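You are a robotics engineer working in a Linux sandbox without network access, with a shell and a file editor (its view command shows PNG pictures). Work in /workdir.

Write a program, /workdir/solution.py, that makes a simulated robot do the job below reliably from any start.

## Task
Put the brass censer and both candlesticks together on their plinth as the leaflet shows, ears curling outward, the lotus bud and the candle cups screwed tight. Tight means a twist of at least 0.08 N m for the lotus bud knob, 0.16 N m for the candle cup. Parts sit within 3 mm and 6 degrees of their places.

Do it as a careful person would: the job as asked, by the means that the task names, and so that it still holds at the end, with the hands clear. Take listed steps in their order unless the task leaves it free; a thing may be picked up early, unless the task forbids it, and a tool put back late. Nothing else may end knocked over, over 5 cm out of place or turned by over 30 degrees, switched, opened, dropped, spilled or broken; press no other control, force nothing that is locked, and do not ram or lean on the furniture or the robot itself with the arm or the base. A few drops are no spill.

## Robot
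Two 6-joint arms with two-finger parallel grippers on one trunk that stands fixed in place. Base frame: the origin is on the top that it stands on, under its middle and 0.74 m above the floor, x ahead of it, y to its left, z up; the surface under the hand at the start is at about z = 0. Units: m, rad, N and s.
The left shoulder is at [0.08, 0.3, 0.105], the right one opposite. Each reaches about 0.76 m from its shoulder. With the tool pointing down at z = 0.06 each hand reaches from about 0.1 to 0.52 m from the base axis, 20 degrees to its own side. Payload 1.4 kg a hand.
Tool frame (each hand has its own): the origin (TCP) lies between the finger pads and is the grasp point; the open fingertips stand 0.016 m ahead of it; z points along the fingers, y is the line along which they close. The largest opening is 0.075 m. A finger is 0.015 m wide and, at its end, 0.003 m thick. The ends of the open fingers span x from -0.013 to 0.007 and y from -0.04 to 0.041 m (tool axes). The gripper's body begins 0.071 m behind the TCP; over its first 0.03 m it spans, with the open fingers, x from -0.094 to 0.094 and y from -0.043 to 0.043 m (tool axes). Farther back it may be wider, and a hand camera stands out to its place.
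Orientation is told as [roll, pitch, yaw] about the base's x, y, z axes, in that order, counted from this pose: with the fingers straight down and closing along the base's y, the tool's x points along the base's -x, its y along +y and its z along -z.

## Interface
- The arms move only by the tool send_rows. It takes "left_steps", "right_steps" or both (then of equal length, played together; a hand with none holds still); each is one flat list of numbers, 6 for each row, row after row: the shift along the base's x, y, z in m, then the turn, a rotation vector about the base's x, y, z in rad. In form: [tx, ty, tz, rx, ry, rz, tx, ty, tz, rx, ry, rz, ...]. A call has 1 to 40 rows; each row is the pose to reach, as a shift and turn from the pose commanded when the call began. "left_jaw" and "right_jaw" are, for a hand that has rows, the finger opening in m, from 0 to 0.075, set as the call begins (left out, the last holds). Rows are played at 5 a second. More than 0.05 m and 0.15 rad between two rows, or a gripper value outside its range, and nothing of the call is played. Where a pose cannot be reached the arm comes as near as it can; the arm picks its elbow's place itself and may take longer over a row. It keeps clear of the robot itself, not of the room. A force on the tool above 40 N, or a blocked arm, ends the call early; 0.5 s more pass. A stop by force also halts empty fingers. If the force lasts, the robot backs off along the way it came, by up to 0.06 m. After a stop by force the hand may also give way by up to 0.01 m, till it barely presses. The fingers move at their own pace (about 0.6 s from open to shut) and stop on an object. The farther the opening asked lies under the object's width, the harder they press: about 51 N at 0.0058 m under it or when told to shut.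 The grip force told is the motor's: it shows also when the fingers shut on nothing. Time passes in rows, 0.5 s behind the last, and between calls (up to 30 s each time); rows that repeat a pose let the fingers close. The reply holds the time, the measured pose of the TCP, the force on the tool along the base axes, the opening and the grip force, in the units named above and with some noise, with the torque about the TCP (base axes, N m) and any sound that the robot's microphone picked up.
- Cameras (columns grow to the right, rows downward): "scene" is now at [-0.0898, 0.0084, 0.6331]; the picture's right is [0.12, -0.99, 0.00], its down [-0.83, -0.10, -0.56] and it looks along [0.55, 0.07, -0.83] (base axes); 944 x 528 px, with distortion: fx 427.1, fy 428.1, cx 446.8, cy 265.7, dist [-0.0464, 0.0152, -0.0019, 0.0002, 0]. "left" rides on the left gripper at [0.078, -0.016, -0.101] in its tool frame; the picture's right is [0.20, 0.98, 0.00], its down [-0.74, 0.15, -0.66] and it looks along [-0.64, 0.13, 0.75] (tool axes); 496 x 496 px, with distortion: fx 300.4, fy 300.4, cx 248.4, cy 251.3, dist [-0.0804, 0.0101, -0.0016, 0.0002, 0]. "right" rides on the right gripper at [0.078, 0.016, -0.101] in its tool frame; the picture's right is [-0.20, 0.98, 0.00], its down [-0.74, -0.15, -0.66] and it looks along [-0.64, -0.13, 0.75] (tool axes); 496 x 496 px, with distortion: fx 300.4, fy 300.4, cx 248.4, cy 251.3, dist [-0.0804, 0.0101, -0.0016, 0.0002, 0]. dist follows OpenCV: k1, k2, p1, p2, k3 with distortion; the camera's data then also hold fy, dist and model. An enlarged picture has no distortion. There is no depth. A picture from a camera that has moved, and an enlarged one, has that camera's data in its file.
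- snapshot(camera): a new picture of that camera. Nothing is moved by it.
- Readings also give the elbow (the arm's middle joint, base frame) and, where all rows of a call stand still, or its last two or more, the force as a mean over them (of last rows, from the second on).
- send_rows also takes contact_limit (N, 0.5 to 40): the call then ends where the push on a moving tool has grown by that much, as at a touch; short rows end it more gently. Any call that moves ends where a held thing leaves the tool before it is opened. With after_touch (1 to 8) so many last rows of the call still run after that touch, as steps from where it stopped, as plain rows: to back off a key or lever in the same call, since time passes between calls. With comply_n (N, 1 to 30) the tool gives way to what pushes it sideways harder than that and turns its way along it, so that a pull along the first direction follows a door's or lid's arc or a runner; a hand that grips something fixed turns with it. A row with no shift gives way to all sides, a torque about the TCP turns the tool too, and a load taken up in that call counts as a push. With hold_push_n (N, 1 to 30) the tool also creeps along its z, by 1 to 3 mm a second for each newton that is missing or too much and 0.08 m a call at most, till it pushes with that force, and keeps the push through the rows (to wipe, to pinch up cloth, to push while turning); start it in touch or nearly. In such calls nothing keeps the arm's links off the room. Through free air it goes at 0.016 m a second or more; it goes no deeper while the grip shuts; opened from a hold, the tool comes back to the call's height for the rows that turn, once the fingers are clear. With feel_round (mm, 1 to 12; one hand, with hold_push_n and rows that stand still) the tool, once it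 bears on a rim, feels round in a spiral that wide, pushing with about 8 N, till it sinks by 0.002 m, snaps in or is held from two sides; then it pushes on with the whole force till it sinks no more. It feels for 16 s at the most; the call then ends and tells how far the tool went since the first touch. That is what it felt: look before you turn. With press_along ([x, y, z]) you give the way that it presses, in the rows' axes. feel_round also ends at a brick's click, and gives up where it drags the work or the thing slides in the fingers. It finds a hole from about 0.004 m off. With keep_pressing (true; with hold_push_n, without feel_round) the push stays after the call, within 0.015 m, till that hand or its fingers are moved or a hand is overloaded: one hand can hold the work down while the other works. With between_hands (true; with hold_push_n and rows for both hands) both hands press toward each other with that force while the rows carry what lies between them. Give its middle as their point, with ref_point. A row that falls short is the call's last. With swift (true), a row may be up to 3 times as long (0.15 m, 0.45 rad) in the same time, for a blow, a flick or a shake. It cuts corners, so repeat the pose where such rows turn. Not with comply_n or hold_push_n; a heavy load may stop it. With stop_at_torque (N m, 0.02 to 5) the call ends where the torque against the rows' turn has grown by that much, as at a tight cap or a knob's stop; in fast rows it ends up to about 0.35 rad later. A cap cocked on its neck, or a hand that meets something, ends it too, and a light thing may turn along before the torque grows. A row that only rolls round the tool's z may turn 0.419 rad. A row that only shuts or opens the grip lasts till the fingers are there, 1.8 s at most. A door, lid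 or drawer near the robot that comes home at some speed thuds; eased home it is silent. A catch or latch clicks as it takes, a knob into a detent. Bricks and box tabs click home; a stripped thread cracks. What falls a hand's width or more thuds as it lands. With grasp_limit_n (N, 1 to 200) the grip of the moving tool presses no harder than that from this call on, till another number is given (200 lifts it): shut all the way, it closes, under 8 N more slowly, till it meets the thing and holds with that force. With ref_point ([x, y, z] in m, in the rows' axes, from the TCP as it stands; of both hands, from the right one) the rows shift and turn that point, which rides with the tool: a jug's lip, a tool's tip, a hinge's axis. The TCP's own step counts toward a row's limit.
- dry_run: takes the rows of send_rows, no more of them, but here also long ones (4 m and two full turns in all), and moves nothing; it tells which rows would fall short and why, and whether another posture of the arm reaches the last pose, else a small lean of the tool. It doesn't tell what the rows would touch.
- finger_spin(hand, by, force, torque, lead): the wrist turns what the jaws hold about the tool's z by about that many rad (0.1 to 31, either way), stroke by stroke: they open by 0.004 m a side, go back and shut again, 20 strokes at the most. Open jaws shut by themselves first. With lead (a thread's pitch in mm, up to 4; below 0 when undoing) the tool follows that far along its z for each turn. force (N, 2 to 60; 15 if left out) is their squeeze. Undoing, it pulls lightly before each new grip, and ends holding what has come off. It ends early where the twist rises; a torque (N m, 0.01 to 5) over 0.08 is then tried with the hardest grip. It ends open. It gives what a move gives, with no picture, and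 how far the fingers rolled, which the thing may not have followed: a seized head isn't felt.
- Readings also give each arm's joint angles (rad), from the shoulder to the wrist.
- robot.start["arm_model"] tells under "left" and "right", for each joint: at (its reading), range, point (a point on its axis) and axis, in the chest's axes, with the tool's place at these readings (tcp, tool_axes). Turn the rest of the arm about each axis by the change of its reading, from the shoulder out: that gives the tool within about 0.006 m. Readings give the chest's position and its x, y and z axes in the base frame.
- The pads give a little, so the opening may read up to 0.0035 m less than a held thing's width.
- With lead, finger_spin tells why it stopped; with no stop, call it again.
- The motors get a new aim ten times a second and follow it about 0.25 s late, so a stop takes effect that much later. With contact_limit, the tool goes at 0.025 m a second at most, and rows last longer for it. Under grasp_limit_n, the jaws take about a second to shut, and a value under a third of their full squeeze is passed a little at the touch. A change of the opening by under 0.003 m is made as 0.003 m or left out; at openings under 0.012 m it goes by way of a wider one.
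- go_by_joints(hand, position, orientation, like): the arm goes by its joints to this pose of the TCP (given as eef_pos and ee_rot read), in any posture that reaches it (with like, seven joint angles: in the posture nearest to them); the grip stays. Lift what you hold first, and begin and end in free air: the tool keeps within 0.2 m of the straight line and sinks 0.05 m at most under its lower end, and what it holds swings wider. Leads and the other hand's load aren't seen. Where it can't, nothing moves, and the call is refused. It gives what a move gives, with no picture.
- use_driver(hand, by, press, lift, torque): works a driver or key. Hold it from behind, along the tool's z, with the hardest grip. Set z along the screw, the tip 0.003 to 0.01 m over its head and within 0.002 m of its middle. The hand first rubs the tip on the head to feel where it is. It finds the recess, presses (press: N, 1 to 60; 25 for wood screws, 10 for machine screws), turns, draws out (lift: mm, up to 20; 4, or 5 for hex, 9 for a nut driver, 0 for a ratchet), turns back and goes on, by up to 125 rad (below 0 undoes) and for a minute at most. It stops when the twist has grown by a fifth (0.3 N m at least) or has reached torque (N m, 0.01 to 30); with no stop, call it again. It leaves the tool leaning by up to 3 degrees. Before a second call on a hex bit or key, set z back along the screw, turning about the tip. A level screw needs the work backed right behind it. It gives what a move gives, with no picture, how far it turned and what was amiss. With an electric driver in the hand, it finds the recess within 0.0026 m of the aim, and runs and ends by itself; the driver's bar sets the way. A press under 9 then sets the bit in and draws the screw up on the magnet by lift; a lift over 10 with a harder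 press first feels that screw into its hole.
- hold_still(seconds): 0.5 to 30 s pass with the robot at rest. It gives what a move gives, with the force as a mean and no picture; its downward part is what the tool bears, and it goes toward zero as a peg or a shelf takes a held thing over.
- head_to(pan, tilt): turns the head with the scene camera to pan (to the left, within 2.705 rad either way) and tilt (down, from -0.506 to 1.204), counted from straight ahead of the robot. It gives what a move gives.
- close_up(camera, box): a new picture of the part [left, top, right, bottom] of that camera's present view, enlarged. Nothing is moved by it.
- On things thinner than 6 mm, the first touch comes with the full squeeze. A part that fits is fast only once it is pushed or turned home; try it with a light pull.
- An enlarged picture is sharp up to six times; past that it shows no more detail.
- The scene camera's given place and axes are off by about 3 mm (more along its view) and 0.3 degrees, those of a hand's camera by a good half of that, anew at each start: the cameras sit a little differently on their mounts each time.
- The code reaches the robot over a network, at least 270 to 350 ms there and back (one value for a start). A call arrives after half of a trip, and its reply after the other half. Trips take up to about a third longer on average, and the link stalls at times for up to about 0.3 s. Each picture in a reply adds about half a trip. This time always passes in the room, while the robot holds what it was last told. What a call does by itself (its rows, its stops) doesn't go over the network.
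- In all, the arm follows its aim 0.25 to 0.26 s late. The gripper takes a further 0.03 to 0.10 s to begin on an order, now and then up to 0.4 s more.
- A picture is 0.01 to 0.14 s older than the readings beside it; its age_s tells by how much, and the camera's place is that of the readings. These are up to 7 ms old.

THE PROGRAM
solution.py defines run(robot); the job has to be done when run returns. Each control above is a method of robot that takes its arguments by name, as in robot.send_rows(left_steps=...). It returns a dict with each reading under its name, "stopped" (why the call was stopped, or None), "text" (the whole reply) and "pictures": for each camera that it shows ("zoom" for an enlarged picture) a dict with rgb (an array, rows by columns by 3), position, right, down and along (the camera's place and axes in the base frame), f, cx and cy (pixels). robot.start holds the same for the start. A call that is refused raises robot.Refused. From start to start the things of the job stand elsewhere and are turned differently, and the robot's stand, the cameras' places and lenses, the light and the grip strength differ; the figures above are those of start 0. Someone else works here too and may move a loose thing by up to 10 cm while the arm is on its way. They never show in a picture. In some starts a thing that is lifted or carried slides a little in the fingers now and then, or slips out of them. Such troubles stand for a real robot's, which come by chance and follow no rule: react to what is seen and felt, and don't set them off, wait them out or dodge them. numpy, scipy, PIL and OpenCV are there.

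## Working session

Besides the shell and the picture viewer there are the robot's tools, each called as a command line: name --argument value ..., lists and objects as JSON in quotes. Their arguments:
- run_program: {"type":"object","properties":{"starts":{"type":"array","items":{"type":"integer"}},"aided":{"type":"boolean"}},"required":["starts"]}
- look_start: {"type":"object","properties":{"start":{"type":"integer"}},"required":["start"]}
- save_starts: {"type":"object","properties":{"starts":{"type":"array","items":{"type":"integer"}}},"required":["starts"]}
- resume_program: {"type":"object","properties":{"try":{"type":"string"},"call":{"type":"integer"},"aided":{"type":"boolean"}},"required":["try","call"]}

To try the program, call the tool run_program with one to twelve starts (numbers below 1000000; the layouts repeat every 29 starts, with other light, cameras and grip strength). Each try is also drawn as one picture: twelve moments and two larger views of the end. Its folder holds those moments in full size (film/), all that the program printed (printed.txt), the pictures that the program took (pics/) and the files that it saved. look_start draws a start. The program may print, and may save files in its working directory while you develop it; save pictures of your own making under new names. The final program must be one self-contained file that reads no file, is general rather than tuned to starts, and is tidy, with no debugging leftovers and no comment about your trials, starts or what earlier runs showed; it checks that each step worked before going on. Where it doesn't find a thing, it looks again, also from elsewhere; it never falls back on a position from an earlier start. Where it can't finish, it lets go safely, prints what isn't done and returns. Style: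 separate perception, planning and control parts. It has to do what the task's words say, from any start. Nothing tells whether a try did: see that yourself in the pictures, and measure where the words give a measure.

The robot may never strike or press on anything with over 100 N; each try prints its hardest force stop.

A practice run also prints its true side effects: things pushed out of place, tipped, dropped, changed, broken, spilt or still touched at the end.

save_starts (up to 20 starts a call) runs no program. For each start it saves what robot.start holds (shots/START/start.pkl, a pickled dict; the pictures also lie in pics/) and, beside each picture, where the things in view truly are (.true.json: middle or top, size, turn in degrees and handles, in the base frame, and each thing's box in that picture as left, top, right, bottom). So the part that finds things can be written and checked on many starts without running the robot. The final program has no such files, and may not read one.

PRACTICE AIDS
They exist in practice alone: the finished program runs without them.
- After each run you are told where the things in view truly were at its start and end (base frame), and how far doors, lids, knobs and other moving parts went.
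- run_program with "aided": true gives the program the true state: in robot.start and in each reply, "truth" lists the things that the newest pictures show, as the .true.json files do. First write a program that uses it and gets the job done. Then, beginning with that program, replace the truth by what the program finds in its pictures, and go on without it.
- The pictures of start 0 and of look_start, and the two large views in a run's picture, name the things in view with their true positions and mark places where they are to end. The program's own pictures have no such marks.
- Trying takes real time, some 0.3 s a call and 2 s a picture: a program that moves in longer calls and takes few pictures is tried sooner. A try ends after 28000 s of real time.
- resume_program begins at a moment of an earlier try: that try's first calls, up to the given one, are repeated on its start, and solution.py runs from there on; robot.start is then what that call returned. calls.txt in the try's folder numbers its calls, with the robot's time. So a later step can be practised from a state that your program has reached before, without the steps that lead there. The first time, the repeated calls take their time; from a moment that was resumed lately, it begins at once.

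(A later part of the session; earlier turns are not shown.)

```bash
cd /workdir && cat src/80_job.py dev/ofl.py dev/plan_ck.py; ls runs/039_start174 | head -30; tail -60 runs/039_start174/calls.txt | cut -c1-200
```

```text
# =============================================================================
# The job
# =============================================================================

class Job:
    """Works through the leaflet's steps, always from what the scene is seen to be."""

    TRIES_FOR_A_STEP = 24
    TRIES_WITH_A_GRIP = 7

    def __init__(self, robot):
        rng = np.random.default_rng(0)
        self.driver, self.scene = Driver(robot), Scene()
        self.mover = Mover(self.driver, self.scene, rng)
        self.lookout = Lookout(self.driver, self.scene, self.mover, rng)
        self.planner = Planner(self.driver.arms, self.scene, rng)
        self.hands = Hands(self.driver, self.scene, self.mover, self.lookout, self.planner)
        self.move, self.sought = None, []

    def assemble(self):
        tries, troubles = collections.Counter(), 0
        while seats := self.scene.pending() or self.final_check():
            tries[seats[0].shape] += 1
            try:
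                if troubles:
                    self.recover(troubles)
                self.advance(seats)
                troubles = 0
            except (Trouble, np.linalg.LinAlgError) as trouble:
                log("TROUBLE", trouble)  #D
                print(f"Setback: {trouble}.")
                troubles += 1
                if tries[seats[0].shape] > self.TRIES_FOR_A_STEP:
                    raise Trouble(str(trouble)) from trouble
            if tries[seats[0].shape] > 2 * self.TRIES_FOR_A_STEP:
                raise Trouble(f"the {seats[0].shape.name} cannot be brought to its seat")
            checkpoint(self)  #D

    def advance(self, seats):
        """Does the next piece of work toward finishing the seats of one step."""
        if self.scene.grip:
            return self.deliver(self.scene.grip, self.move)
        missing = self.scene.missing()
        if missing and (missing != self.sought or seats[0].shape in missing):
            self.lookout.search()
            self.sought = self.scene.missing()
            if self.scene.pending() != seats:
                return None
        for seat in seats:
            if seat.part:
                return self.hands.tighten(seat)
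        self.move = self.planner.next_move(seats)
        log("MOVE", self.move.part.shape.name, self.move.part.pose[:3, 3].round(3), self.move.grasp.side, self.move.part.shape.holds.index(self.move.grasp.hold), round(np.arccos(-self.move.grasp.pose[2, 2]) / DEG), round(self.move.grasp.cost, 1), self.move.seat and (bool(self.move.seat.base), self.move.seat.pose[:3, 3].round(3)))  #D
        return self.hands.take(self.move)

    def deliver(self, grip, move):
        """Brings the gripped part to its seat, by way of the other hand if need be; else sets it down."""
        move.tries += 1
        arm, seat = self.driver.arms[grip.side], move.seat
        if seat and (seat.base is None or seat.base.part) and move.tries <= self.TRIES_WITH_A_GRIP:
            if spin := self.planner.target(seat).spin_for(arm, grip):
                return self.hands.put(seat, *spin)
            if handover := self.planner.handover(grip, seat):
                log("HANDOVER", round(handover.cost, 1), grip.part.shape.holds.index(handover.taking.hold), handover.tool[:3, 3].round(3))  #D
                return self.hands.hand_over(handover)
        return self.set_down(grip)

    def set_down(self, grip):
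        seat = self.planner.place_to_rest(grip)
        log("SET DOWN", seat.pose[:3, 3].round(3))  #D
        self.hands.put(seat, *self.planner.target(seat).spin_for(self.driver.arms[grip.side], grip))

    def recover(self, troubles):
        """Gets the hands clear after trouble; if it lasts, looks at everything anew."""
        self.hands.get_clear()
        if troubles > 1:
            if not self.scene.grip:
                for side in SIDES:
                    self.mover.rise(side)
                    self.mover.park(side)
            self.lookout.check_plinth()
            for direction in self.lookout.HEAD_SEARCH:
                self.lookout.scan(self.driver.turn_head(*direction))

    def final_check(self):
        """Parks the arms and looks the set over. Returns the seats that need more work."""
        with contextlib.suppress(Trouble):
            self.hands.get_clear()
            for side in SIDES:
                self.mover.park(side)
            self.lookout.scan(self.lookout.face(self.scene.plinth.part.middle, 150) or self.driver.snapshot("scene"))
        return self.scene.pending()

    def let_go(self):
        """Leaves whatever is held on the table, and parks the arms."""
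        with contextlib.suppress(Trouble):
            self.hands.get_clear()
        for _ in range(3):
            with contextlib.suppress(Trouble):
                if self.scene.grip:
                    self.set_down(self.scene.grip)
        for side in SIDES:
            with contextlib.suppress(Trouble):
                self.hands.get_clear()
                self.mover.park(side)

    def undone(self):
        return [f"{seat.shape.name} not {'tight' if seat.part else 'in place'}"
                for seat in self.scene.seats if not seat.done]


def run(robot):
    robot = Recorder(robot)  #D
    job = Job(robot)
    try:
        job.lookout.survey()
        after_survey(job)  #D
        job.assemble()
        print("The censer and both candlesticks are assembled on the plinth.")
    except Trouble as trouble:
        job.let_go()
        print(f"Stopped: {trouble}. Not done: {', '.join(job.undone())}.")
    log("END", job.undone(), "cpu", time.process_time())  #D


import sys,glob,pickle,time,json,os,functools
sys.path.insert(0,"/workdir/dev")
for f in sorted(glob.glob('/workdir/src/[0-8]*.py')): exec(compile(open(f).read(),f,'exec'))
from off import load
np.set_printoptions(precision=4,suppress=True,linewidth=220)
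_REC=None
def log(*a): print('  LOG',*a)
def keep(*a,**k): pass
def log_fit(*a,**k): pass
def checkpoint_(*a): pass
class Recorder: pass
_src=open('/workdir/dev/rec.py').read(); exec(_src[_src.index('import io'):_src.index('_view_of=')])
def loadall(f):
    o=[]
    with open(f,'rb') as h:
        while True:
            try: o.append(pickle.load(h))
            except (EOFError,pickle.UnpicklingError): return o
def rundir(r):
    return r if '/' in r else sorted(glob.glob(f'/workdir/runs/{r}'))[-1]
@functools.cache
def recs(run): return loadall(rundir(run)+'/rec.pkl')
@functools.cache
def picfiles(run):
    run=rundir(run); rec=recs(run); fs=sorted(glob.glob(run+'/pics/*.png'),key=lambda f:int(os.path.basename(f).split('_')[0]))
    fs=[f for f in fs if not os.path.basename(f).startswith('000_')]; M={};k=0
    for r in rec:
        if r['npic'] and k<len(fs): M[r['n']]=fs[k]
        k+=r['npic']
    return M
@functools.cache
def gains(run):
    return {c:white_balance(View(load(rundir(run)+f'/pics/000_{c}.png'),c)) for c in('scene','left','right')}
def view_at(run,n,camera,pose):
    v=View(load(picfiles(run)[n]),camera,pose); v.rgb=cv2.transform(v.rgb,np.diag(gains(run)[camera])); v.n=n; return v
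@functools.cache
def records(run): return loadall(rundir(run)+'/views.pkl')
def kept(run,n):
    k=[k for k in records(run) if k['tag']!='fit' and k['n']==n][0]; v=view_at(run,n,k['camera'],k['pose']); v.info=k; return v
def shapes(): return {s.name:s for s in list(PARTS)+[PLINTH,EAR_POST,POST]}
def fits(run,what=None): return [k for k in records(run) if k['tag']=='fit' and (what is None or k['what'] in what)]
def shape_of(n): return shapes()[n] if isinstance(n,str) else Shape('stack',[Piece(*p) for p in n])
def setup(run,k):
    S=shapes(); V=[view_at(run,*v) for v in k['views']]; B=[Body(shape_of(n),p,c) for n,p,c in k['prior']]
    for b,h in zip(B,k.get('hands',[])): b.hand=h
    O=[Body(S[n],p) for n,p in k['others'] if n in S]
    for s in SIDES: O+=robot_bodies(s,k['frames'][s],k['widths'][s])
    return B,V,O
def replay(run,k):
    B,V,O=setup(run,k)
    for v,d in zip(V,k.get('doubts',[])): v.doubt=d
    V=fit_bodies(B,V,O,k['reach']); return B,V,O,fit_bodies.found
def upright(v,im=None):
    im=v.rgb if im is None else im
    return im if v.camera=='scene' else im[::-1,::-1]
def label(im,t):
    im=np.ascontiguousarray(im); cv2.putText(im,str(t),(4,16),0,0.5,(0,255,0),2); return im
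def overlay(v,bodies,found=None,vi=0,crop=False,size=400,gam=0.75):
    P=np.concatenate([v.pixels(b.box) for b in bodies]); lo=np.clip(P.min(0)-8,0,v.size); hi=np.clip(P.max(0)+8,0,v.size)
    if not crop: lo,hi=np.zeros(2),v.size
    s=size/max((hi-lo).max(),10); im=cv2.warpAffine(v.rgb,np.array([[s,0,-lo[0]*s],[0,s,-lo[1]*s]]),(size,int((hi-lo)[1]*s)),flags=cv2.INTER_CUBIC); im=(255*(im/255.)**gam).astype(np.uint8)
    for bi,b in enumerate(bodies):
        if found is not None:
            if (vi,bi) not in found: continue
            o,t,_=found[vi,bi]
        else: o=Outline(v,b); t=np.ones(len(o))
        for u,k in zip(v.pixels(apply(b.pose,o.points)),t): cv2.circle(im,tuple(int(a) for a in (u-lo)*s*16),14,(0,255,0) if k>0.5 else (255,0,0),-1,cv2.LINE_AA,4)
    return np.ascontiguousarray(upright(v,im))
def wire(v,bodies,im=None,col=(0,255,0)):
    im=np.ascontiguousarray((255*(v.rgb/255.)**0.7).astype(np.uint8)) if im is None else im
    for b in bodies:
        for o,P in hulls_of(v,b):
            if len(P)>2: cv2.polylines(im,[np.round(P*16).astype(np.int32)],True,col,1,cv2.LINE_AA,4)
    return im
def sheet(ims,W=450,cols=3,out='/tmp/m.png'):
    ims=[cv2.resize(im,None,fx=W/im.shape[1],fy=W/im.shape[1],interpolation=cv2.INTER_AREA) for im in ims]; rows=[]
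    for i in range(0,len(ims),cols):
        r=ims[i:i+cols]; H=max(x.shape[0] for x in r); row=np.hstack([np.pad(x,((0,H-x.shape[0]),(0,0),(0,0))) for x in r]); rows.append(np.pad(row,((0,0),(0,W*cols-row.shape[1]+3),(0,0))))
    cv2.imwrite(out,np.vstack(rows)[...,::-1])
def raw(run,n):
    f=picfiles(run)[n]; im=cv2.imread(f)[...,::-1]; r=[r for r in recs(run) if r['n']==n][0]
    if r['args'].get('camera') in SIDES: im=im[::-1,::-1]
    return im
def show_fit(run,k,size=400,crop=False):
    B,V,O,found=replay(run,k); return [label(overlay(v,B,found,i,crop,size),f"{k['what']} {v.n} "+' '.join(f'{b.support:.2f}' for b in B)) for i,v in enumerate(V)]
exec(open('/workdir/dev/ofl.py').read())
def log(*a): pass
def lean_deg(g): return round(np.arccos(-g.pose[2,2])/DEG)
def dry(job,verbose=False):
    sc,pl,ARMS=job.scene,job.planner,job.driver.arms; out=[]; n=0; pl.missed=collections.Counter(); pl.shunned=[]
    while (seats:=sc.pending()) and n<32:
        n+=1; sh=seats[0].shape; nm=sh.name.split()[-1]; t0=time.time()
        def force(seat):
            b=seat.part or next((b for b in sc.loose if b.shape is sh),None) or Body(sh,None); b.pose=seat.pose; sc.fill(seat,b); seat.tight=True
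        if seats[0].part: seats[0].tight=True; continue
        if not any(b.shape is sh for b in sc.loose): out.append(nm+'?'); force(seats[0]); continue
        try: m=pl.next_move(seats)
        except Trouble as e: out.append(nm.upper()+'!take'); force(seats[0]); continue
        g=m.grasp; tag=f"{nm}:{g.side[0]}{lean_deg(g)}/{g.cost:.0f}"
        if m.seat is None: out.append(nm.upper()+'!plan'); force(seats[0]); continue
        sc.forget(m.part); sc.grip=Grip(g.side,m.part,g.hold,inverse(g.pose))
        for k in range(4):
            if sp:=pl.target(m.seat).spin_for(ARMS[g.side],sc.grip): break
            h=pl.handover(sc.grip,m.seat)
            if not h and sh is KNOB:
                m.seat=pl.place_to_rest(sc.grip); tag+='SET'; m.part.times_taken+=1; continue
            if not h: tag+='!HAND'; continue
            g=h.taking; tag+=f">{g.side[0]}{lean_deg(g)}h{sh.holds.index(g.hold)}/{h.cost:.0f}"; sc.grip=Grip(g.side,m.part,g.hold,inverse(g.pose))
        m.part.pose=m.seat.pose@turn(2,sp[0] if sp else 0); sc.fill(m.seat,m.part)
        if m.seat.base is None: tag+='R'
        if m.seat.twist:
            for P,L in((3,10),(16,5)):
                s=pl.stroke(m.seat,P,L); tag+=f"[{s.grasp.side[0]}{(s.begin-s.end)/DEG:.0f}]" if s else '[NONE]'
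            m.seat.tight=True
        if time.time()-t0>6: tag+=f'({time.time()-t0:.0f}s)'
        if verbose or g.cost>6 or '[' in tag or 'R' in tag or '>' in tag or '!' in tag: out.append(tag)
    return ' '.join(out)
def survey_ck(run):
    l=[l for l in open(rundir(run)+'/log.txt') if 'CHECKPOINT' in l and 'survey' in l]
    return restore(os.path.basename(rundir(run)),int(l[0].split()[3])) if l else None
if __name__=='__main__':
    for a in sys.argv[1:]:
        t0=time.time(); job=restore(a.split(':')[0],int(a.split(':')[1])) if ':' in a else survey_ck(a)
        print(a,dry(job) if job else 'no survey',f'{time.time()-t0:.0f}s',flush=True)
calls.txt
film
film.png
pics
printed.txt
solution.py
728 1180.6 s snapshot
729 1181.4 s close_up
730 1181.9 s close_up
731 1182.4 s close_up
732 1184.5 s head_to
733 1184.8 s snapshot
734 1186.9 s head_to
735 1187.2 s snapshot
736 1190.0 s head_to
737 1190.3 s snapshot
738 1191.1 s snapshot
739 1191.9 s close_up
740 1192.4 s close_up
741 1192.8 s close_up
742 1195.0 s head_to
743 1195.3 s snapshot
744 1197.4 s head_to
745 1197.7 s snapshot
746 1200.4 s head_to
747 1200.7 s snapshot
748 1201.6 s snapshot
749 1202.4 s close_up
750 1202.9 s close_up
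751 1203.4 s close_up
752 1205.5 s head_to
753 1205.8 s snapshot
754 1207.9 s head_to
755 1208.2 s snapshot
756 1211.0 s head_to
757 1211.2 s snapshot
758 1212.1 s snapshot
759 1212.9 s close_up
760 1213.4 s close_up
761 1213.9 s close_up
762 1216.0 s head_to
763 1216.4 s snapshot
764 1218.5 s head_to
765 1218.8 s snapshot
766 1221.5 s head_to
767 1221.8 s snapshot
768 1222.6 s snapshot
769 1223.5 s close_up
770 1224.0 s close_up
771 1224.5 s close_up
772 1226.6 s head_to
773 1226.9 s snapshot
774 1229.0 s head_to
775 1229.3 s snapshot
776 1232.0 s head_to
777 1232.3 s snapshot
778 1233.1 s snapshot
779 1233.9 s close_up
780 1234.4 s close_up
781 1234.9 s close_up
782 1237.0 s head_to
783 1237.3 s snapshot
784 1239.4 s head_to
785 1239.7 s snapshot
786 1242.4 s head_to
787 1242.8 s snapshot
```

```bash
cd /workdir && sed -n '/^class Hold/,/^def bar/p;/^class Shape/,/^class Hold/p' src/20_shapes.py src/21_parts.py; cat src/22_hand.py; sed -n '/^def gaps_between/,/^class Router/p' src/50_plan.py
```

```text
class Shape:
    """A rigid thing. Its origin is the middle of its underside and z is its axis.

    period is the turn about z after which it looks the same; 0 if it is round.
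    """

    def __init__(self, name, pieces, period=0.0, mass=0.0, holds=(), gap=6 * MM):
        self.name, self.pieces, self.period, self.mass, self.holds, self.gap = name, pieces, period, mass, holds, gap
        self.corners = np.concatenate([piece.corners for piece in pieces])
        self.low, self.high = self.corners.min(0), self.corners.max(0)
        self.middle = (self.low + self.high) / 2
        self.radius = norm(self.corners - self.middle).max()
        self.box = np.array(list(itertools.product(*zip(self.low, self.high))))
        self.look = pieces[0].look

    def centre(self):
        """About where its weight acts."""
        return np.average([piece.corners.mean(0) for piece in self.pieces], 0,
                          [ConvexHull(piece.corners).volume for piece in self.pieces])

    def rests(self):
        """The different poses in which it can lie on a level top, its centre over the origin."""
        arms = self.corners - self.centre
        rocking = rotation_of([0.02, 0.03, 0.01]) @ np.array(list(itertools.product((-1, 1), repeat=3))).T * 1.5 * DEG
        downs = []
        for down in sorted(ConvexHull(self.corners).equations[:, :3], key=lambda normal: normal[2]):
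            twins = down * [[1, 1, 1], [-1, -1, 1] if self.period == np.pi else [1, 1, 1]]
            known = any(abs(other[2] - down[2]) < 0.1 if self.period == 0 else (twins @ other).max() > 0.95
                        for other in downs)
            if not known and (arms @ unit(down + rocking.T).T).max(0).min() > (arms @ down).max() - 0.01 * MM:
                downs.append(down)
        return [make_pose(Rotation.align_vectors([-UP], [down])[0].as_matrix(), UP * (arms @ down).max())
                @ shift(*-self.centre) for down in downs]

    def turned(self, rest, step):
        """A rest turned about the vertical in steps, through all the ways in which it looks different."""
        span = self.period if abs(rest[2, 2]) > 0.999 else 2 * np.pi
        return turn(2, np.arange(0, max(span - 1e-6, 1e-6), step)) @ rest

    def field(self):
        """Distances to the shape on a grid around it: first corner, cell size, values."""
        cell = max(1.25 * MM, (np.prod(self.high - self.low + 0.03) / 3e5) ** (1 / 3))
        corner = self.low - 0.015
        filled = np.zeros(np.ceil((self.high + 0.015 - corner) / cell).astype(int) + 1, bool)
        for piece in self.pieces:
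            spans = tuple(slice(int(a), int(b) + 2) for a, b in
                          zip((piece.corners.min(0) - corner) / cell, (piece.corners.max(0) - corner) / cell))
            points = np.moveaxis(np.mgrid[spans], 0, -1) * cell + corner
            filled[spans] |= piece.distance(points) < 0.4 * cell
        cells = np.where(filled, 1 - distance_transform_edt(filled), distance_transform_edt(~filled))
        return corner, cell, (cells * cell).astype(np.float32)

    def distance(self, points):
        """How far points in the shape's frame are from it; negative inside it."""
        if len(self.pieces) <= 2 and not self.pieces[0].round:
            return np.min([piece.distance(points) for piece in self.pieces], 0)
        corner, cell, values = self.field
        place = (points - corner) / cell
        within = np.clip(place, 0, np.array(values.shape) - 1)
        index = (within + 0.5).astype(int)
        near = values[index[..., 0], index[..., 1], index[..., 2]]
        return np.copysign(np.hypot(near, norm(place - within) * cell), near)

    def clusters(self):
        """The surface as groups of points: (middle, radius, points) for each."""
        groups = [piece.skin(self.gap) for piece in self.pieces]
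        if self.holds:
            groups = [np.concatenate(groups)]
        return [(g.mean(0), norm(g - g.mean(0)).max(), g) for g in groups]

    def filling(self):
        """Some points spread evenly through its brass."""
        points = np.random.default_rng(0).uniform(self.low, self.high, (6000, 3))
        inside = np.min([piece.distance(points) for piece in self.pieces if piece.look == "brass"], 0) < -0.5 * MM
        return points[inside][:100]

    def grasps(self):
        """Tool poses in the shape's frame, by hold, lean and azimuth; NaN where a hold has none."""
        return np.array([hold.tool_poses() for hold in self.holds])


LEANS = np.arange(-127.5, 136, 7.5) * DEG
AZIMUTHS = np.arange(24) * 15 * DEG
FINGER_END = 15.5 * MM
WIDE_OPEN = 75 * MM


class Hold:
class Hold:
    """A place to grip a shape, in mm.

    point lies midway between the two pads, which are width apart. The fingers' ends
    reach depth below it. every is the turn (degrees) between the azimuths that fit.
    give is by how many degrees the pads turn the part as they shut; at a slanted hold that is more.
    The fingers come in at opening, and leave at parting.
    """

    def __init__(self, point, width, depth, every=15, cost=0.0, slanted=False):
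        self.point, self.width, self.depth = np.array(point) * MM, width * MM, depth * MM
        self.fits = (np.round(AZIMUTHS / DEG) - 90 * slanted) % every == 0
        self.opening = min(WIDE_OPEN, self.width + 18 * MM)
        self.parting = self.width + 11 * MM if slanted else self.opening
        self.cost, self.slanted, self.give = cost, slanted, 4.0 if slanted else 1.2

    def tool_pose(self, lean, azimuth):
        """The tool in the shape's frame, leaning from the shape's axis toward azimuth."""
        pad = shift((self.depth - 6 * MM) * np.sin(lean), 0,
                    max(self.depth * np.cos(lean), min(self.depth, 7 * MM)) - FINGER_END)
        return shift(*self.point) @ turn(2, azimuth) @ turn(1, -lean) @ FINGERS_DOWN @ pad

    def tool_poses(self):
        poses = np.array([self.tool_pose(lean, AZIMUTHS) for lean in LEANS])
        poses[:, ~self.fits] = np.nan
        return poses


def bar(rungs, thickness):
def solid(*layers):
    """A convex grey piece from layers of (z, x span, y span) in mm."""
    return [Piece(np.array([(x, y, z) for z, xs, ys in layers for x in xs for y in ys]) * MM, "robot", None)]


def strut(start, end, width):
    """A square bar between two points in mm."""
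    along = unit(np.subtract(end, start))
    across = unit(np.cross(along, [0.1, 1, 0.1]))
    spokes = np.array([across, np.cross(along, across)]) * width / 2
    corners = [tip + a * spokes[0] + b * spokes[1] for tip in (start, end) for a in (-1, 1) for b in (-1, 1)]
    return [Piece(np.array(corners) * MM, "robot", None)]


def finger(sign):
    """One finger in the tool's frame with the jaws shut."""
    def out(thickness):
        return 0, sign * thickness
    pieces = (solid((15, (-6, 6.5), out(3)), (-20, (-35, 6.5), out(14)))
              + solid((-20, (-35, 6.5), out(14)), (-41, (-65, 6.5), out(21)))
              + solid((-41, (-65, 6.5), out(21)), (-55, (-98, 6.5), out(27)), (-66, (-98, 6.5), out(27))))
    return Shape("finger", pieces, gap=5 * MM)


LENS, LENS_AXIS = np.array([78, -16, -101]) * MM, np.array([-0.64, 0.13, 0.75])


def palm(sign):
    """The gripper's body, with the camera on its bracket, in the tool's frame."""
    lens = LENS * [1, sign, 1] / MM
    back = lens - 12 * LENS_AXIS * [1, sign, 1]
    motor = lathe([(30, -200), (30, -95)], "robot", None, 12)[0]
    motor.corners[:, 0] -= HAND_OFFSET
    return Shape("palm", solid((-60, (-100, 7), (-43, 43)), (-95, (-95, 3), (-43, 43))) + [motor]
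                 + strut(lens, 2 * back - lens, 24) + strut(back, np.array([-20, 0, -125]), 10), gap=9 * MM)


FINGERS = {sign: finger(sign) for sign in (-1, 1)}
PALMS = {"left": palm(1), "right": palm(-1)}
LIMBS = [Shape(name, sum((block(*spans, "robot", None) for spans in boxes), []), gap=20 * MM) for name, boxes in (
    ("shoulder", [((-35, 52), 80, (-105, 35))]),
    ("upper arm", [(66, 80, (-33, 60)), (60, 54, (60, 215)), (68, 84, (215, 298))]),
    ("forearm", [((-75, 35), 84, (-33, 35)), ((-96, -10), 84, (20, 90)), ((-98, -24), 64, (90, 180)),
                 ((-96, -24), 74, (180, 278))]),
    ("wrist", [((-33, 32), 74, (-32, 108)), ((-97, -33), 66, (38, 106))]))]
MOUNTS = Shape("arm mounts", [block((24, 96), span, (0, 60), "robot", None)[0] for span in ((-400, -200), (200, 400))])


def hand_bodies(side, tool, width):
    return [Body(FINGERS[sign], tool @ shift(y=sign * width / 2)) for sign in (-1, 1)] + [Body(PALMS[side], tool)]


def robot_bodies(side, frames, width):
    """The bodies of one arm at these joint frames and jaw opening."""
    return hand_bodies(side, frames[6], width) + [Body(shape, frame) for shape, frame in zip(LIMBS, frames)]


def gaps_between(movers, bodies):
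    """Least distance from moving groups of points to bodies, for each of n cases; FAR at most.

    A mover is (n poses, cluster, allowance). A body's pose is one pose, or one for each case.
    """
    middles = np.array([apply(poses, cluster[0]) for poses, cluster, _ in movers])
    radii = np.array([cluster[1] for _, cluster, _ in movers])[:, None]
    gaps = np.full(middles.shape[1], FAR)
    for body in bodies:
        back = inverse(body.pose)
        local = np.einsum("...ij,...j->...i", back[..., :3, :3], middles) + back[..., :3, 3]
        near = norm(local - np.clip(local, body.shape.low, body.shape.high)) - radii < gaps
        for index in np.flatnonzero(near.any(1)):
            poses, (_, _, points), allowance = movers[index]
            cases = np.flatnonzero(near[index] & (gaps > 0))
            relative = (back if back.ndim == 2 else back[cases]) @ poses[cases]
            gaps[cases] = np.minimum(gaps[cases], body.shape.distance(apply(relative, points)).min(1) + allowance)
    return gaps


def hand_movers(side, tools, width):
    """The fingertips, and the rest of the hand, as movers. A narrow slot between the fingers counts as solid."""
    fingers = [(tools @ shift(y=sign * width / 2), FINGERS[sign].clusters) for sign in (-1, 1)]
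    slot = [(tools, FINGERS[1].clusters)] * int(width < 15 * MM)
    return ([(poses, clusters[0], 2.5 * MM) for poses, clusters in fingers],
            [(poses, cluster, MM) for poses, clusters in fingers + slot for cluster in clusters[1:]]
            + [(tools, cluster, -MM) for cluster in PALMS[side].clusters])


def clearance(arm, q, width, obstacles, grip=None, brushed=(), floor=0.0, post=POST_BODY):
    """Least gap between the arm (with what it grips) and everything else, for each row of q.

    The fingertips may come near brushed bodies. The hand has to stay above floor. Gaps to the
    shoulders and upper arms count for less, as the robot keeps a margin there.
    """
    frames = arm.frames(q, arm.true_links)
    tips, hand = hand_movers(arm.side, frames[6], width)
    load = [(frames[6] @ grip.pose, grip.part.shape.clusters[0], 0.0)] if grip else []
    limbs = [(frames[joint], cluster, -4 * MM) for joint in (1, 2, 3) for cluster in LIMBS[joint].clusters]
    stout = [body for body in obstacles if body.shape in LIMBS[:2]]
    to_stout = np.minimum(gaps_between(tips + hand + load, stout + [Body(LIMBS[j], frames[j]) for j in (0, 1)]),
                          gaps_between(tips + hand, [MOUNTS_BODY]))
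    gaps = np.min([gaps_between(tips + hand + load + limbs, [post] + [b for b in obstacles if b not in stout]),
                   to_stout * abs(to_stout) / FAR, gaps_between(limbs, stout)], 0)
    if brushed:
        gaps = np.minimum(gaps, gaps_between(hand, brushed))
    for movers, level in ((tips + hand + load, floor), (limbs, 0.0)):
        for poses, (middle, radius, points), allowance in movers:
            low = np.flatnonzero(apply(poses, middle)[:, 2] - radius - level < gaps)
            heights = poses[low, 2, :3] @ points.T + poses[low, 2, 3:] - level
            gaps[low] = np.minimum(gaps[low], heights.min(1, initial=1) + allowance)
    return gaps


class Router:
```

```bash
cd /workdir && grep -n "CHECKPOINT\|MOVE\|TROUBLE" runs/035_start116/log.txt | cut -c1-170 | head -60; sed -n '/^def restore/,/^_view_of/p' dev/rec.py; ls runs/039_start174/pics | tail -30; ls runs/039_start174/film; cat runs/039_start174/pics/627_*.json | head -40
```

```text
36:[109 186s] CHECKPOINT 109 survey
38:[112 193s] MOVE censer stand [0.333 0.229 0.   ] left 0 15 0.4 (True, array([ 0.257, -0.019,  0.02 ]))
47:[127 216s] CHECKPOINT 127 
70:[164 257s] CHECKPOINT 164 
71:[164 257s] MOVE candlestick foot [0.364 0.34  0.   ] left 1 8 1.4 (True, array([0.13 , 0.007, 0.02 ]))
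94:[181 290s] CHECKPOINT 181 
108:[204 319s] CHECKPOINT 204 
109:[204 319s] MOVE candlestick foot [0.422 0.125 0.   ] left 0 38 1.7 (True, array([ 0.387, -0.046,  0.02 ]))
118:[218 347s] CHECKPOINT 218 
132:[241 375s] CHECKPOINT 241 
133:[241 375s] MOVE censer bowl [0.137 0.493 0.   ] left 0 15 0.8 (True, array([ 0.261, -0.019,  0.066]))
142:[255 398s] CHECKPOINT 255 
158:[280 432s] CHECKPOINT 280 
159:[280 432s] MOVE censer lid [ 0.286 -0.294  0.   ] right 0 23 0.5 (True, array([ 0.258, -0.018,  0.134]))
166:[292 455s] TROUBLE the fingers have not shut on the censer lid
167:[292 455s] CHECKPOINT 292 
169:[296 461s] MOVE censer lid [ 0.286 -0.293  0.   ] left 0 45 0.7 (True, array([ 0.258, -0.018,  0.134]))
173:[302 473s] TROUBLE things have been moved
174:[302 473s] CHECKPOINT 302 
179:[315 495s] MOVE censer lid [ 0.316 -0.289  0.   ] right 0 30 1.4 (True, array([ 0.258, -0.018,  0.134]))
188:[328 511s] CHECKPOINT 328 
202:[351 539s] CHECKPOINT 351 
203:[351 539s] MOVE lotus bud [ 0.52  -0.235  0.01 ] right 0 52 1.5 (True, array([ 0.258, -0.017,  0.168]))
212:[368 566s] CHECKPOINT 368 
229:[394 604s] CHECKPOINT 394 
329:[558 987s] CHECKPOINT 558 
330:[558 987s] MOVE censer ear [ 0.284 -0.16   0.005] right 0 23 2.3 (True, array([ 0.206, -0.009,  0.095]))
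340:[574 1011s] CHECKPOINT 574 
403:[622 1069s] CHECKPOINT 622 
404:[622 1069s] MOVE censer ear [ 0.239 -0.161  0.005] left 1 23 2.7 (True, array([ 0.309, -0.028,  0.095]))
424:[639 1095s] CHECKPOINT 639 
489:[680 1146s] CHECKPOINT 680 
490:[680 1146s] MOVE fluted stem [0.266 0.534 0.   ] left 0 38 1.1 (True, array([0.129, 0.006, 0.056]))
499:[695 1174s] CHECKPOINT 695 
519:[725 1220s] CHECKPOINT 725 
520:[725 1220s] MOVE fluted stem [ 0.123 -0.369  0.   ] right 0 38 4.1 (True, array([ 0.388, -0.045,  0.056]))
528:[738 1246s] TROUBLE the right arm was stopped: out of reach
529:[738 1246s] CHECKPOINT 738 
531:[740 1248s] TROUBLE the right arm was stopped: out of reach
532:[740 1248s] CHECKPOINT 740 
567:[792 1309s] TROUBLE the fluted stem does not sit right
568:[792 1309s] CHECKPOINT 792 
573:[806 1335s] MOVE fluted stem [ 0.39  -0.042  0.053] right 0 75 1.4 (True, array([ 0.391, -0.044,  0.056]))
582:[819 1355s] CHECKPOINT 819 
603:[848 1392s] CHECKPOINT 848 
604:[848 1392s] MOVE drip pan [0.441 0.468 0.   ] left 0 45 0.5 (True, array([0.13 , 0.005, 0.106]))
613:[863 1417s] CHECKPOINT 863 
634:[896 1464s] CHECKPOINT 896 
635:[896 1464s] MOVE drip pan [ 0.424 -0.418  0.   ] right 0 45 0.7 (True, array([ 0.387, -0.045,  0.106]))
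644:[910 1488s] CHECKPOINT 910 
660:[935 1524s] CHECKPOINT 935 
661:[935 1524s] MOVE plain neck [0.218 0.462 0.   ] left 0 23 0.4 (True, array([0.128, 0.006, 0.122]))
684:[953 1555s] TROUBLE the plain neck slid in the fingers
685:[953 1555s] CHECKPOINT 953 
686:[956 1560s] MOVE plain neck [ 0.47  -0.304  0.   ] right 0 30 0.5 (True, array([ 0.386, -0.045,  0.122]))
695:[971 1582s] CHECKPOINT 971 
709:[993 1613s] CHECKPOINT 993 
710:[993 1613s] MOVE plain neck [0.219 0.464 0.   ] left 0 23 1.4 (True, array([0.128, 0.006, 0.122]))
719:[1008 1640s] CHECKPOINT 1008 
735:[1033 1678s] CHECKPOINT 1033 
def restore(run,n):
    import glob
    o=_U(open(glob.glob(f'/workdir/runs/{run}')[0]+f'/ck_{n}.pkl','rb')).load()
    for s in o.scene.seats+([o.move.seat] if o.move and o.move.seat else []): s.__dict__.setdefault('tightenings',0); s.__dict__.setdefault('refusals',0)
    return o
def mm(step): return (np.array(step)/np.repeat([MM,DEG],3)).round(1)

_view_of=Driver.view_of
809_scene.json
809_scene.png
810_scene.json
810_scene.png
811_zoom.json
811_zoom.png
812_zoom.json
812_zoom.png
813_zoom.json
813_zoom.png
815_scene.json
815_scene.png
817_scene.json
817_scene.png
819_scene.json
819_scene.png
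820_scene.json
820_scene.png
821_zoom.json
821_zoom.png
822_zoom.json
822_zoom.png
823_zoom.json
823_zoom.png
825_scene.json
825_scene.png
827_scene.json
827_scene.png
829_scene.json
829_scene.png
00_0s.png
01_962s.png
02_1090s.png
03_1132s.png
04_1159s.png
05_1174s.png
06_1190s.png
07_1206s.png
08_1219s.png
09_1229s.png
10_1237s.png
11_1243s.png
{"position": [-0.0936, 0.0002, 0.6283], "right": [0.0023, -1.0, 0.0], "down": [-0.8679, -0.002, -0.4967], "along": [0.4967, 0.0012, -0.8679], "f": 2006.5, "cx": 137.0, "cy": 217.3, "age_s": 0.023}
```

```bash
cd /workdir && sed -n '/^class Lookout/,$p' src/70_look.py
```

```text
class Lookout:
    """Takes pictures and keeps the scene up to date from them.

    puzzles are where brass was seen but no part made out. unseen weighs the places to be searched.
    """

    TOUR = ((0.35, 0.41, 0.23, -0.55, 0.75, -0.3), (0.41, 0.36, 0.24, -0.75, 0.63, 0.65),
            (0.3, 0.33, 0.22, -0.44, 0.78, -0.35), (0.35, 0.29, 0.25, -0.91, 0.78, -0.35),
            (0.36, 0.27, 0.21, -0.48, 0.36, -0.27), (0.37, 0.25, 0.26, -0.35, 0.49, 0.53),
            (0.3, 0.16, 0.22, -0.9, 0.55, 0.24), (0.24, 0.08, 0.21, -0.54, 0.68, -0.71),
            (0.26, 0.06, 0.23, -0.09, 0.73, 0.16), (0.4, 0.02, 0.21, -0.44, 0.52, 0.18),
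            (0.42, 0.13, 0.26, 0.23, 0.6, -0.38), (0.36, 0.17, 0.21, 0.1, 0.48, 0.24))
    HEAD_TOUR = (0.4, 0.75), (-0.4, 0.75), (0, 0.6), (0, 0.95)
    HEAD_SEARCH = (0, 1.05), (0.9, 1.0), (-0.9, 1.0)
    LOOKS = 18
    PLACES = np.array([place for place in level_grid((-0.01, 0.64), (-0.81, 0.82), 0.03, 0.03).reshape(-1, 3)
                       if 0.1 < np.hypot(place[0] - 0.06, abs(place[1]) - 0.3) < 0.6 and norm(place) > 0.1])

    def __init__(self, driver, scene, mover, rng):
        self.driver, self.scene, self.mover, self.rng = driver, scene, mover, rng
        self.puzzles, self.unseen = [], np.ones(len(self.PLACES))

    def blockers(self, without=()):
        bodies = self.scene.things() + self.mover.bodies("left") + self.mover.bodies("right")
        return [body for body in bodies if body not in without]

    # --- Getting to know the robot and the table

    def survey(self):
        """Calibrates the arms and cameras, and finds all things."""
        views = self.calibrate()
        leaflet = find_leaflet(self.driver.rig.landmarks, self.rng)
        self.scene.fixtures += [leaflet] if leaflet else []
        self.search()
        if not self.scene.plinth.part:
            raise Trouble("the plinth is nowhere to be seen")
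        self.level(views)
        self.measure_plinth(self.scene.plinth.part)
        self.scene.note_table()

    def calibrate(self):
        """Takes overlapping pictures with all cameras and adjusts the rig to them; returns the views."""
        driver, views = self.driver, []
        for side, arm in driver.arms.items():
            x, y = driver.pose(side)[:2, 3]
            way_up = [tool_pose([x, y, z], 0, tilt) for z, tilt in ((0.165, 0.15), (0.23, 0.6))]
            driver.swing(side, [arm.backward(tool) for tool in way_up])
            driver.relax(side)
            self.mover.travel(side, parked(arm))
        views += [driver.turn_head(*direction) for direction in self.HEAD_TOUR]
        views.append(driver.close_up("scene", np.array([[0.55, 0.25, 0.1], [0.55, -0.25, 0.1]]), 0.05))
        for side, arm in driver.arms.items():
            for x, y, z, heading, tilt, roll in self.TOUR:
                tool = tool_pose([x, y * arm.sign, z], heading * arm.sign, tilt) @ turn(2, roll * arm.sign)
                self.mover.travel(side, arm.backward(tool))
                views.append(driver.snapshot(side))
            self.mover.travel(side, parked(arm))
        if np.median(driver.rig.calibrate(views)) < 15:
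            raise Trouble("the pictures show too little to calibrate the arms")
        return views

    def level(self, views):
        """Lays the calibrated frame's z = 0 on the table, as the standing parts show it from several sides."""
        points, spreads, masks = [], [], [past_fingers(view) for view in views]
        for part in [part for part in self.scene.loose if lean_of(part.pose) < DEG]:
            seeing = [view for view, mask in zip(views, masks) if view.inside(pixels := view.pixels(part.box)).all()
                      and mask[tuple(pixels.astype(int).T[::-1])].all()]
            seeing = [views[0]] + sorted(seeing, key=lambda view: -view.scale_at(part.middle))[:4]
            probe = Body(part.shape, part.pose, spread(4, 4, 5, 0.3, 0.3, 3))
            fit_bodies([probe], seeing, self.scene.things([part]), reach=6 * MM)
            if probe.support > SURE - 0.1:
                points.append(probe.pose[:3, 3])
                spreads.append(np.hypot(probe.doubt[2, 2] ** 0.5, 0.4 * MM))
        change = table_plane(np.reshape(points, (-1, 3)), np.array(spreads))
        log("level", mm(difference(change, np.eye(4))), "rest", (apply(change, np.reshape(points, (-1, 3)))[:, 2] / MM).round(1), (np.array(spreads) / MM).round(1))  #D
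        self.driver.rig.move_frame(change)
        eye = self.driver.wide_view("scene").eye
        for body in self.scene.things():
            height, ray = body.pose[2, 3] * (lean_of(body.pose) > DEG), apply(change, body.pose[:3, 3]) - eye
            body.pose = make_pose(body.pose[:3, :3], eye + ray * (height - eye[2]) / ray[2])

    def measure_plinth(self, plinth):
        self.face(plinth.middle, 150)
        middles = apply(plinth.pose, [[x, 0, PLINTH_TOP] for x in (-0.125, 0, 0.125)])
        views = [self.driver.close_up("scene", middle[None], 0.085) for middle in middles]
        plinth.pose = standing(*plinth.pose[:2, 3], 0, yaw_of(plinth.pose))
        plinth.doubt = spread(5, 5, 0.15, 0.03, 0.03, 2)
        self.fit([plinth], [view for view in views if view], [self.scene.plinth.part], 9 * MM)
        plinth.pose = standing(*plinth.pose[:2, 3], 0, yaw_of(plinth.pose))

    # --- Finding things

    def search(self):
        """Looks until all is found: from the head, and then with an arm posed to show what was hidden."""
        boards = [body for body in self.scene.fixtures if body.shape.look == "paper"]
        self.unseen[:] = ~hidden(self.driver.wide_view("scene").eye, self.PLACES, boards)
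        for side in SIDES:
            self.mover.park(side)
        for attempt in range(self.LOOKS):
            if self.scene.plinth.part and not self.scene.missing():
                break
            if attempt < len(self.HEAD_SEARCH):
                self.scan(self.driver.turn_head(*self.HEAD_SEARCH[attempt]))
            elif attempt == len(self.HEAD_SEARCH):
                self.check_seats()
            else:
                with contextlib.suppress(Trouble):
                    self.look_from_elsewhere()

    def look_from_elsewhere(self):
        """Poses an arm to show the places least seen so far, and looks at them."""
        driver, eye, lookouts = self.driver, self.driver.wide_view("scene").eye, []
        for side, arm in driver.arms.items():
            weights = self.unseen * (self.PLACES[:, 1] * arm.sign > -0.05) * (self.unseen > 0.02 * self.unseen.max())
            if (own := np.flatnonzero(weights)).size:
                lookouts.append((*best_lookout(arm, driver.wide_view(side), driver.rig.mounts[side], eye,
                                               self.PLACES[own], weights[own], self.scene, self.rng), side, own))
        _, posture, shown, side, own = max(lookouts, key=lambda lookout: lookout[0])
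        log("  lookout", side, round(_, 1), "of", self.unseen.sum().round(1), np.average(self.PLACES[own], 0, shown + 1e-9).round(2))  #D
        self.unseen[own] -= 0.4 * shown
        self.mover.park(OTHER[side])
        self.mover.travel(side, posture, WIDE_OPEN)
        self.review(side, np.average(self.PLACES[own], 0, shown + 1e-9), 200)

    def review(self, side, point, border=130):
        """Looks around a point from the head and from a hand. Returns whether anything has changed."""
        view = self.face(point, border) or self.driver.snapshot("scene")
        return self.scan(view) | self.scan(self.driver.snapshot(side))

    def scan(self, view):
        """Forgets the parts that a wide view shows to be gone, and notes new ones. Returns whether there were any."""
        scene = self.scene
        if not scene.plinth.part:
            scene.plinth.part = find_plinth(view, self.blockers())
        before = [part for part in scene.things() if part.shape.holds]
        shares = dict(zip(before, brass_shown(view, before, self.blockers(before))))
        log("  scan", view.camera, [(p.shape.name[-4:], round(float(a), 2), round(float(b), 2), round(float(c), 2)) for p, (a, b, c) in shares.items() if a > 0.3 and b < 0.75])  #D
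        keep("scan", view, bodies=[(b.shape.name, b.pose) for b in scene.things()], qs=dict(self.driver.q))  #D
        for part, (shown, _, bare) in shares.items():
            if shown > 0.35 and bare > 0.5 and self.is_gone(part, view):
                scene.forget(part)
        if scene.missing():
            self.unseen[well_seen(view, self.PLACES, self.blockers(scene.things()))] *= 0.15
            self.unseen[well_seen(view, self.PLACES, self.blockers())] *= 0.3
        tried = [] if scene.missing() else list(self.puzzles)
        while blobs := [(place, radius) for place, radius in brass_blobs(view, self.blockers())
                        if all(norm(place - other) > 0.012 for other in tried)]:
            tried.append(blobs[0][0])
            part = self.examine(view.camera, *blobs[0])
            if not part:
                self.note_puzzle(blobs[0][0])
                continue
            scene.loose.append(part)
            if scene.shortage(part.shape) < 0:
                twins = [twin for twin in scene.loose if twin.shape is part.shape]
                unseen = [twin for twin in twins if twin in shares and shares[twin][0] <= 0.35]
                for twin in unseen or [min(twins, key=lambda twin: twin.support)]:
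                    scene.forget(twin)
        return set(before) != {part for part in scene.things() if part.shape.holds}

    def is_gone(self, part, view):
        """Whether a closer look bears out that there is bare ground where a part stood."""
        if view.camera != "scene" and not well_seen(view, part.middle[None], [])[0]:
            return False
        zoom = self.driver.close_up(view.camera, part.box)
        return zoom is not None and brass_shown(zoom, [part], self.blockers([part]))[0][2] > 0.45

    def note_puzzle(self, place):
        self.puzzles.append(place)
        self.unseen[norm(self.PLACES - place) < 0.04] += 3 / sum(norm(place - other) < 0.02 for other in self.puzzles)

    def examine(self, camera, place, radius):
        """The part that a patch of brass is: standing as usual, or else a missing one that has fallen."""
        view = self.driver.close_up(camera, place[None], radius + 0.035)
        if view is None:
            return None
        known, plinth = self.blockers(), self.scene.plinth.part
        part = identify(view, place, radius, [(shape, rest) for shape in PARTS for rest in usual_rests(shape)], known)
        if not part and self.scene.table is not None:
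            on_plinth = plinth.shape.distance(apply(inverse(plinth.pose), place[None]))[0] < 0.01
            fallen = [(shape, shift(z=height) @ rest) for shape in self.scene.missing()
                      for rest in shape.rests for height in (0, PLINTH_TOP)[:1 + on_plinth]]
            part = identify(view, place, radius, fallen, known)
        log("  blob", camera, place.round(3), round(radius, 3), part and (part.shape.name, part.pose[:3, 3].round(4), round(part.support, 2), round(lean_of(part.pose) / DEG)))  #D
        keep("blob", view, place=place, radius=radius, bodies=[(b.shape.name, b.pose) for b in self.scene.things()], qs=dict(self.driver.q), post=[(part.shape.name, part.pose)] if part else [])  #D
        return part

    def check_plinth(self):
        """Finds the plinth anew; if it has been moved, all that is on it goes along."""
        known = self.scene.plinth.part
        found = find_plinth(self.face(known.middle, 150) or self.driver.snapshot("scene"), self.blockers([known]))
        if found:
            offset = inverse(known.pose) @ found.pose
            found.pose = found.pose @ turn(2, np.pi * (offset[0, 0] < 0))
            self.measure_plinth(found)
            if found.support > LIKELY and norm(difference(found.pose, known.pose) * [1, 1, 0, 0, 0, 0.15]) > 3 * MM:
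                self.scene.carry(self.scene.plinth, found.pose @ inverse(known.pose))

    def check_seats(self):
        """Looks whether missing parts are in or on their seats."""
        for seat in self.scene.seats if self.scene.table is not None else ():
            if not seat.part and seat.base.part and self.scene.shortage(seat.shape) > 0:
                heights = {0.0, seat.thread, min(seat.entry, 0.02)}
                parts = [Body(seat.shape, seat.raised(height), spread(3, 3, 1.5, 4, 4, 4)) for height in heights]
                views = self.zooms(np.concatenate([part.box for part in parts]))
                for part in parts:
                    self.fit([part], views)
                part = max(parts, key=lambda part: part.support)
                if part.support > SURE and brass_shown(views[0], [part], [])[0][1] > 0.7:
                    self.settle(seat, part)

    def settle(self, seat, part):
        """Notes a part as seated if it is, and else as loose."""
        self.scene.forget(part)
        self.scene.fill(seat if seat.base and seat.takes(part) else Seat(part.shape), part)

    # --- Measuring things

    def face(self, point, border=70):
        """Turns the head to a point unless that is well in view; returns the new view, if any."""
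        view = self.driver.wide_view("scene")
        if view.inside(view.pixels(point), border):
            return None
        way = point - view.eye
        return self.driver.turn_head(np.arctan2(way[1], way[0]), min(1.2, np.arctan2(-way[2], norm(way[:2]))))

    def zooms(self, points, border=0.009):
        """Enlarged pictures of points, from the head and from each hand that has them before its camera."""
        middle = points.mean(0)
        self.face(middle)
        cameras = [side for side in SIDES if norm(self.driver.pose(side)[:3, 3] - middle) < 0.6]
        views = [self.driver.close_up(camera, points, border) for camera in ["scene", *cameras]]
        return [view for view in views if view]

    def watch(self, seat, part, side, tools):
        """Poses the idle arm to show a part at its seat from the side, clear of the other at all its tool poses."""
        driver, idle, arm = self.driver, OTHER[side], self.driver.arms[side]
        busy = [robot_bodies(side, arm.frames(q, arm.true_links), driver.width(side))
                for q in [*arm.solve(np.array(tools)), driver.q[side]] if np.isfinite(q).all()]
        guide, members = self.guide(seat)
        posture = best_watch(driver.arms[idle], driver.wide_view(idle), driver.rig.mounts[idle], driver.width(idle),
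                             [part, guide], self.scene.things([seat.part, *members]),
                             apply(tools[0], driver.rig.mounts[side][:3, 3]), busy, self.scene.floor(), self.rng)
        log("  watch", idle, None if posture is None else (driver.arms[idle].forward(posture)[:3, 3] - seat.pose[:3, 3]).round(2))  #D
        if posture is not None:
            with contextlib.suppress(Trouble):
                self.mover.travel(idle, posture)

    def fit(self, bodies, views, without=(), reach=4 * MM):
        return fit_bodies(bodies, views, self.blockers([*bodies, *without]), reach)

    def locate(self, part):
        """Measures a loose part, and with it the hand that is about to take it."""
        upright = lean_of(part.pose) < 1.5 * DEG and abs(part.pose[2, 3]) < 3 * MM
        tilt = 0.2 if upright else 2 if part.shape is EAR else 5
        views, known, fits = self.zooms(part.box), copy.copy(part), []
        for yaw in (0, -7, 7, -14, 14, -21, 21) + (180, 173, 187) * len(post_under(part)):
            part.pose = spun(known, yaw * DEG)
            part.doubt = spread(3, 3, 0.5 if upright else 1.2, tilt, tilt, 4)
            fitted = self.fit([part], views, reach=9 * MM)
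            fits.append((part.support + 0.02 * (not yaw), part.pose, fitted))
            if part.support > SURE + 0.1 or (upright and not part.shape.period):
                break
        part.support, part.pose, views = max(fits, key=lambda fit: fit[0])
        if part.support < LIKELY:
            self.scene.forget(part)
            raise Trouble(f"the {part.shape.name} is not where it was")
        self.driver.adopt(views)
        if norm(difference(part.pose, known.pose)[3:]) > 60 * DEG:
            raise Trouble(f"the {part.shape.name} stands the other way round")

    def measure_turn(self, seat):
        """Finds how a seated part is turned within its play, if the pictures tell."""
        part = seat.part
        views = self.zooms(part.box)
        probes = [Body(part.shape, spun(part, yaw * DEG), spread(1, 1, 0.2, 0.1, 0.1, 1.5))
                  for yaw in (0, -1.5, 1.5, -3, 3, -4.5, 4.5)]
        for probe in probes:
            self.fit([probe], views, [part], 3 * MM)
        best = max(probes, key=lambda probe: probe.support + 0.01 * (probe is probes[0]))
        log("  TURN", [(round(self.scene.askew(p) / DEG, 1), round(p.support, 2)) for p in [part] + probes], truth_askew())  #D
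        if best.support > max(LIKELY, min(probe.support for probe in probes)) + 0.08:
            self.scene.spin(seat, yaw_of(inverse(part.pose) @ best.pose))

    def guide(self, seat):
        """What a seat is on, as one body with its origin at the seat's mouth, and the parts that this is made of."""
        on_plinth = seat.base is self.scene.plinth
        parts = [seat.base.part] if on_plinth else [p for p in self.scene.stack(seat.base) if p is not seat.part]
        guide = merged(parts, seat.raised(seat.entry))
        guide.doubt = spread(0.6, 0.6, 0.15, 0.03, 0.03, 0.15) if on_plinth else spread(1, 1, 0.2, 0.1, 0.1, 1)
        return guide, parts

    def around(self, seat):
        """Points around the mouth of a seat; on the plinth they take in an end of it."""
        length, width = {STAND: (0.175, 0.05), FOOT: (0.05, 0.05)}.get(seat.shape, (0.03, 0.03))
        return apply(seat.raised(seat.entry - 0.02), [(x, y, 0) for x in (-length, length) for y in (-width, width)])

    def sight_grip(self, seat, border):
        """Finds the gripped part in new pictures: as before, unless they clearly show it to have slid or swung."""
        grip = self.scene.grip
        part, tool = grip.part, self.driver.pose(grip.side)
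        part.pose = tool @ grip.pose
        views = self.zooms(np.r_[part.box, self.around(seat)] if seat else part.box, border)
        self.mover.check(grip.side)
        guide, members = self.guide(seat) if seat else (None, [])
        cover = Cover(part.shape, views, self.blockers([part]))

        def sight(body):
            bodies = [body] + ([copy.copy(guide)] if seat else [])
            return Sighting(bodies, self.fit(bodies, views, [part] + members), cover, part.pose)

        first = sight(as_before(grip, tool))
        if first.sure:
            return first, False
        best = max(map(sight, as_slid(grip, tool, cover)), key=lambda sighting: sighting.merit * sighting.clear)
        slid = best.clear and best.merit > first.merit + 0.1 * first.outline + 2
        log("   doubt", [(round(s.outline), round(float(s.brass), 2), round(float(s.astray), 2)) for s in (first, best)], slid, round(best.moved / MM, 1))  #D
        return (best if slid else first), slid

    def measure_grip(self, seat=None):
        """Measures how the gripped part sits in the hand, and with it the seat that it is near.

        Away from a seat, pictures that show nothing clear leave it as it was.
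        """
        grip = self.scene.grip
        for border in 0.009, 0.035, 0.009:
            sighting, slid = self.sight_grip(seat, border)
            near = sighting.moved < 5 * MM
            if sighting.clear or (seat and sighting.possible):
                self.driver.adopt(sighting.views)
                grip.part.pose = sighting.part.pose
                grip.pose = inverse(self.driver.pose(grip.side)) @ grip.part.pose
                self.driver.load_point[grip.side] = apply(grip.pose, grip.part.shape.centre)
                if slid or sighting.outline > grip.anchored_by:
                    grip.anchor, grip.anchored_by = (grip.pose, sighting.outline) if near else (None, 0)
                for guide in sighting.guides:
                    self.note_guide(seat, guide)
            if sighting.possible and near:
                return
        if seat and not sighting.possible:
            raise Trouble(f"the {grip.part.shape.name} cannot be made out in the hand")

    def block_hangs(self, grip):
        """Whether the tenon of a lifted ear is seen to be still in wood."""
        tenon = Body(TENON, self.driver.pose(grip.side) @ grip.pose)
        hands = [body for body in self.blockers() if body.shape.look == "robot"]
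        shares = np.array([brass_shown(view, [tenon], hands)[0] for view in self.zooms(tenon.box)])
        log("  tenon", shares.round(2).tolist())  #D
        return shares[:, 0] @ shares[:, 2] > 0.6 * max(shares[:, 0].sum(), 0.3)

    def sight_offered(self, side):
        """The gripped part as the other hand sees it."""
        part = self.scene.grip.part
        probe = Body(part.shape, part.pose, spread(1.5, 1.5, 1.5, 0.5, 0.5, 0.5))
        view = self.driver.close_up(side, part.box, 0.009)
        views = self.fit([probe], [view] if view else [], [part], 6 * MM)
        if probe.support < LIKELY:
            raise Trouble(f"the {side} hand does not see the {part.shape.name}")
        self.driver.adopt(views)
        return probe

    def note_guide(self, seat, guide):
        """Shifts and turns what a seat is on to where it was seen."""
        if guide.support < LIKELY - 0.15:
            raise Trouble(f"the {seat.base.shape.name} is not where it was")
        mouth = seat.raised(seat.entry)
        self.scene.carry(seat.base, standing(*guide.pose[:2, 3], mouth[2, 3], yaw_of(guide.pose)) @ inverse(mouth))

    def inspect(self, seat):
        """Measures how a part sits in its seat: as it should, unless another pose fits the pictures clearly better."""
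        part = seat.part
        guide, members = self.guide(seat)
        views = self.zooms(np.r_[part.box, self.around(seat)])
        tilt = 0.2 if seat.base is self.scene.plinth else 1.0
        tries = []
        for doubt in spread(1, 1, 1.5 if seat.twist else 0.3, tilt, tilt, 2), spread(2, 2, 2, 2, 2, 3):
            bodies = [Body(part.shape, part.pose, doubt), copy.copy(guide)]
            tries.append((bodies, self.fit(bodies, views, [part] + members)))
        (probe, guide), views = max(tries, key=lambda fit: fit[0][0].support + 0.04 * (fit is tries[0]))
        if probe.support < LIKELY + 0.03:
            self.scene.forget(part)
            raise Trouble(f"the {part.shape.name} is not seen in its seat")
        self.note_guide(seat, guide)
        self.driver.adopt(views)
        part.pose = probe.pose
        log("  SEAT", part.shape.name, (np.array(seat.error(part)) / [MM, MM, DEG]).round(1), round(lean_of(part.pose) / DEG, 1))  #D
        self.settle(seat, part)
        if not seat.part:
            raise Trouble(f"the {part.shape.name} does not sit right")
```

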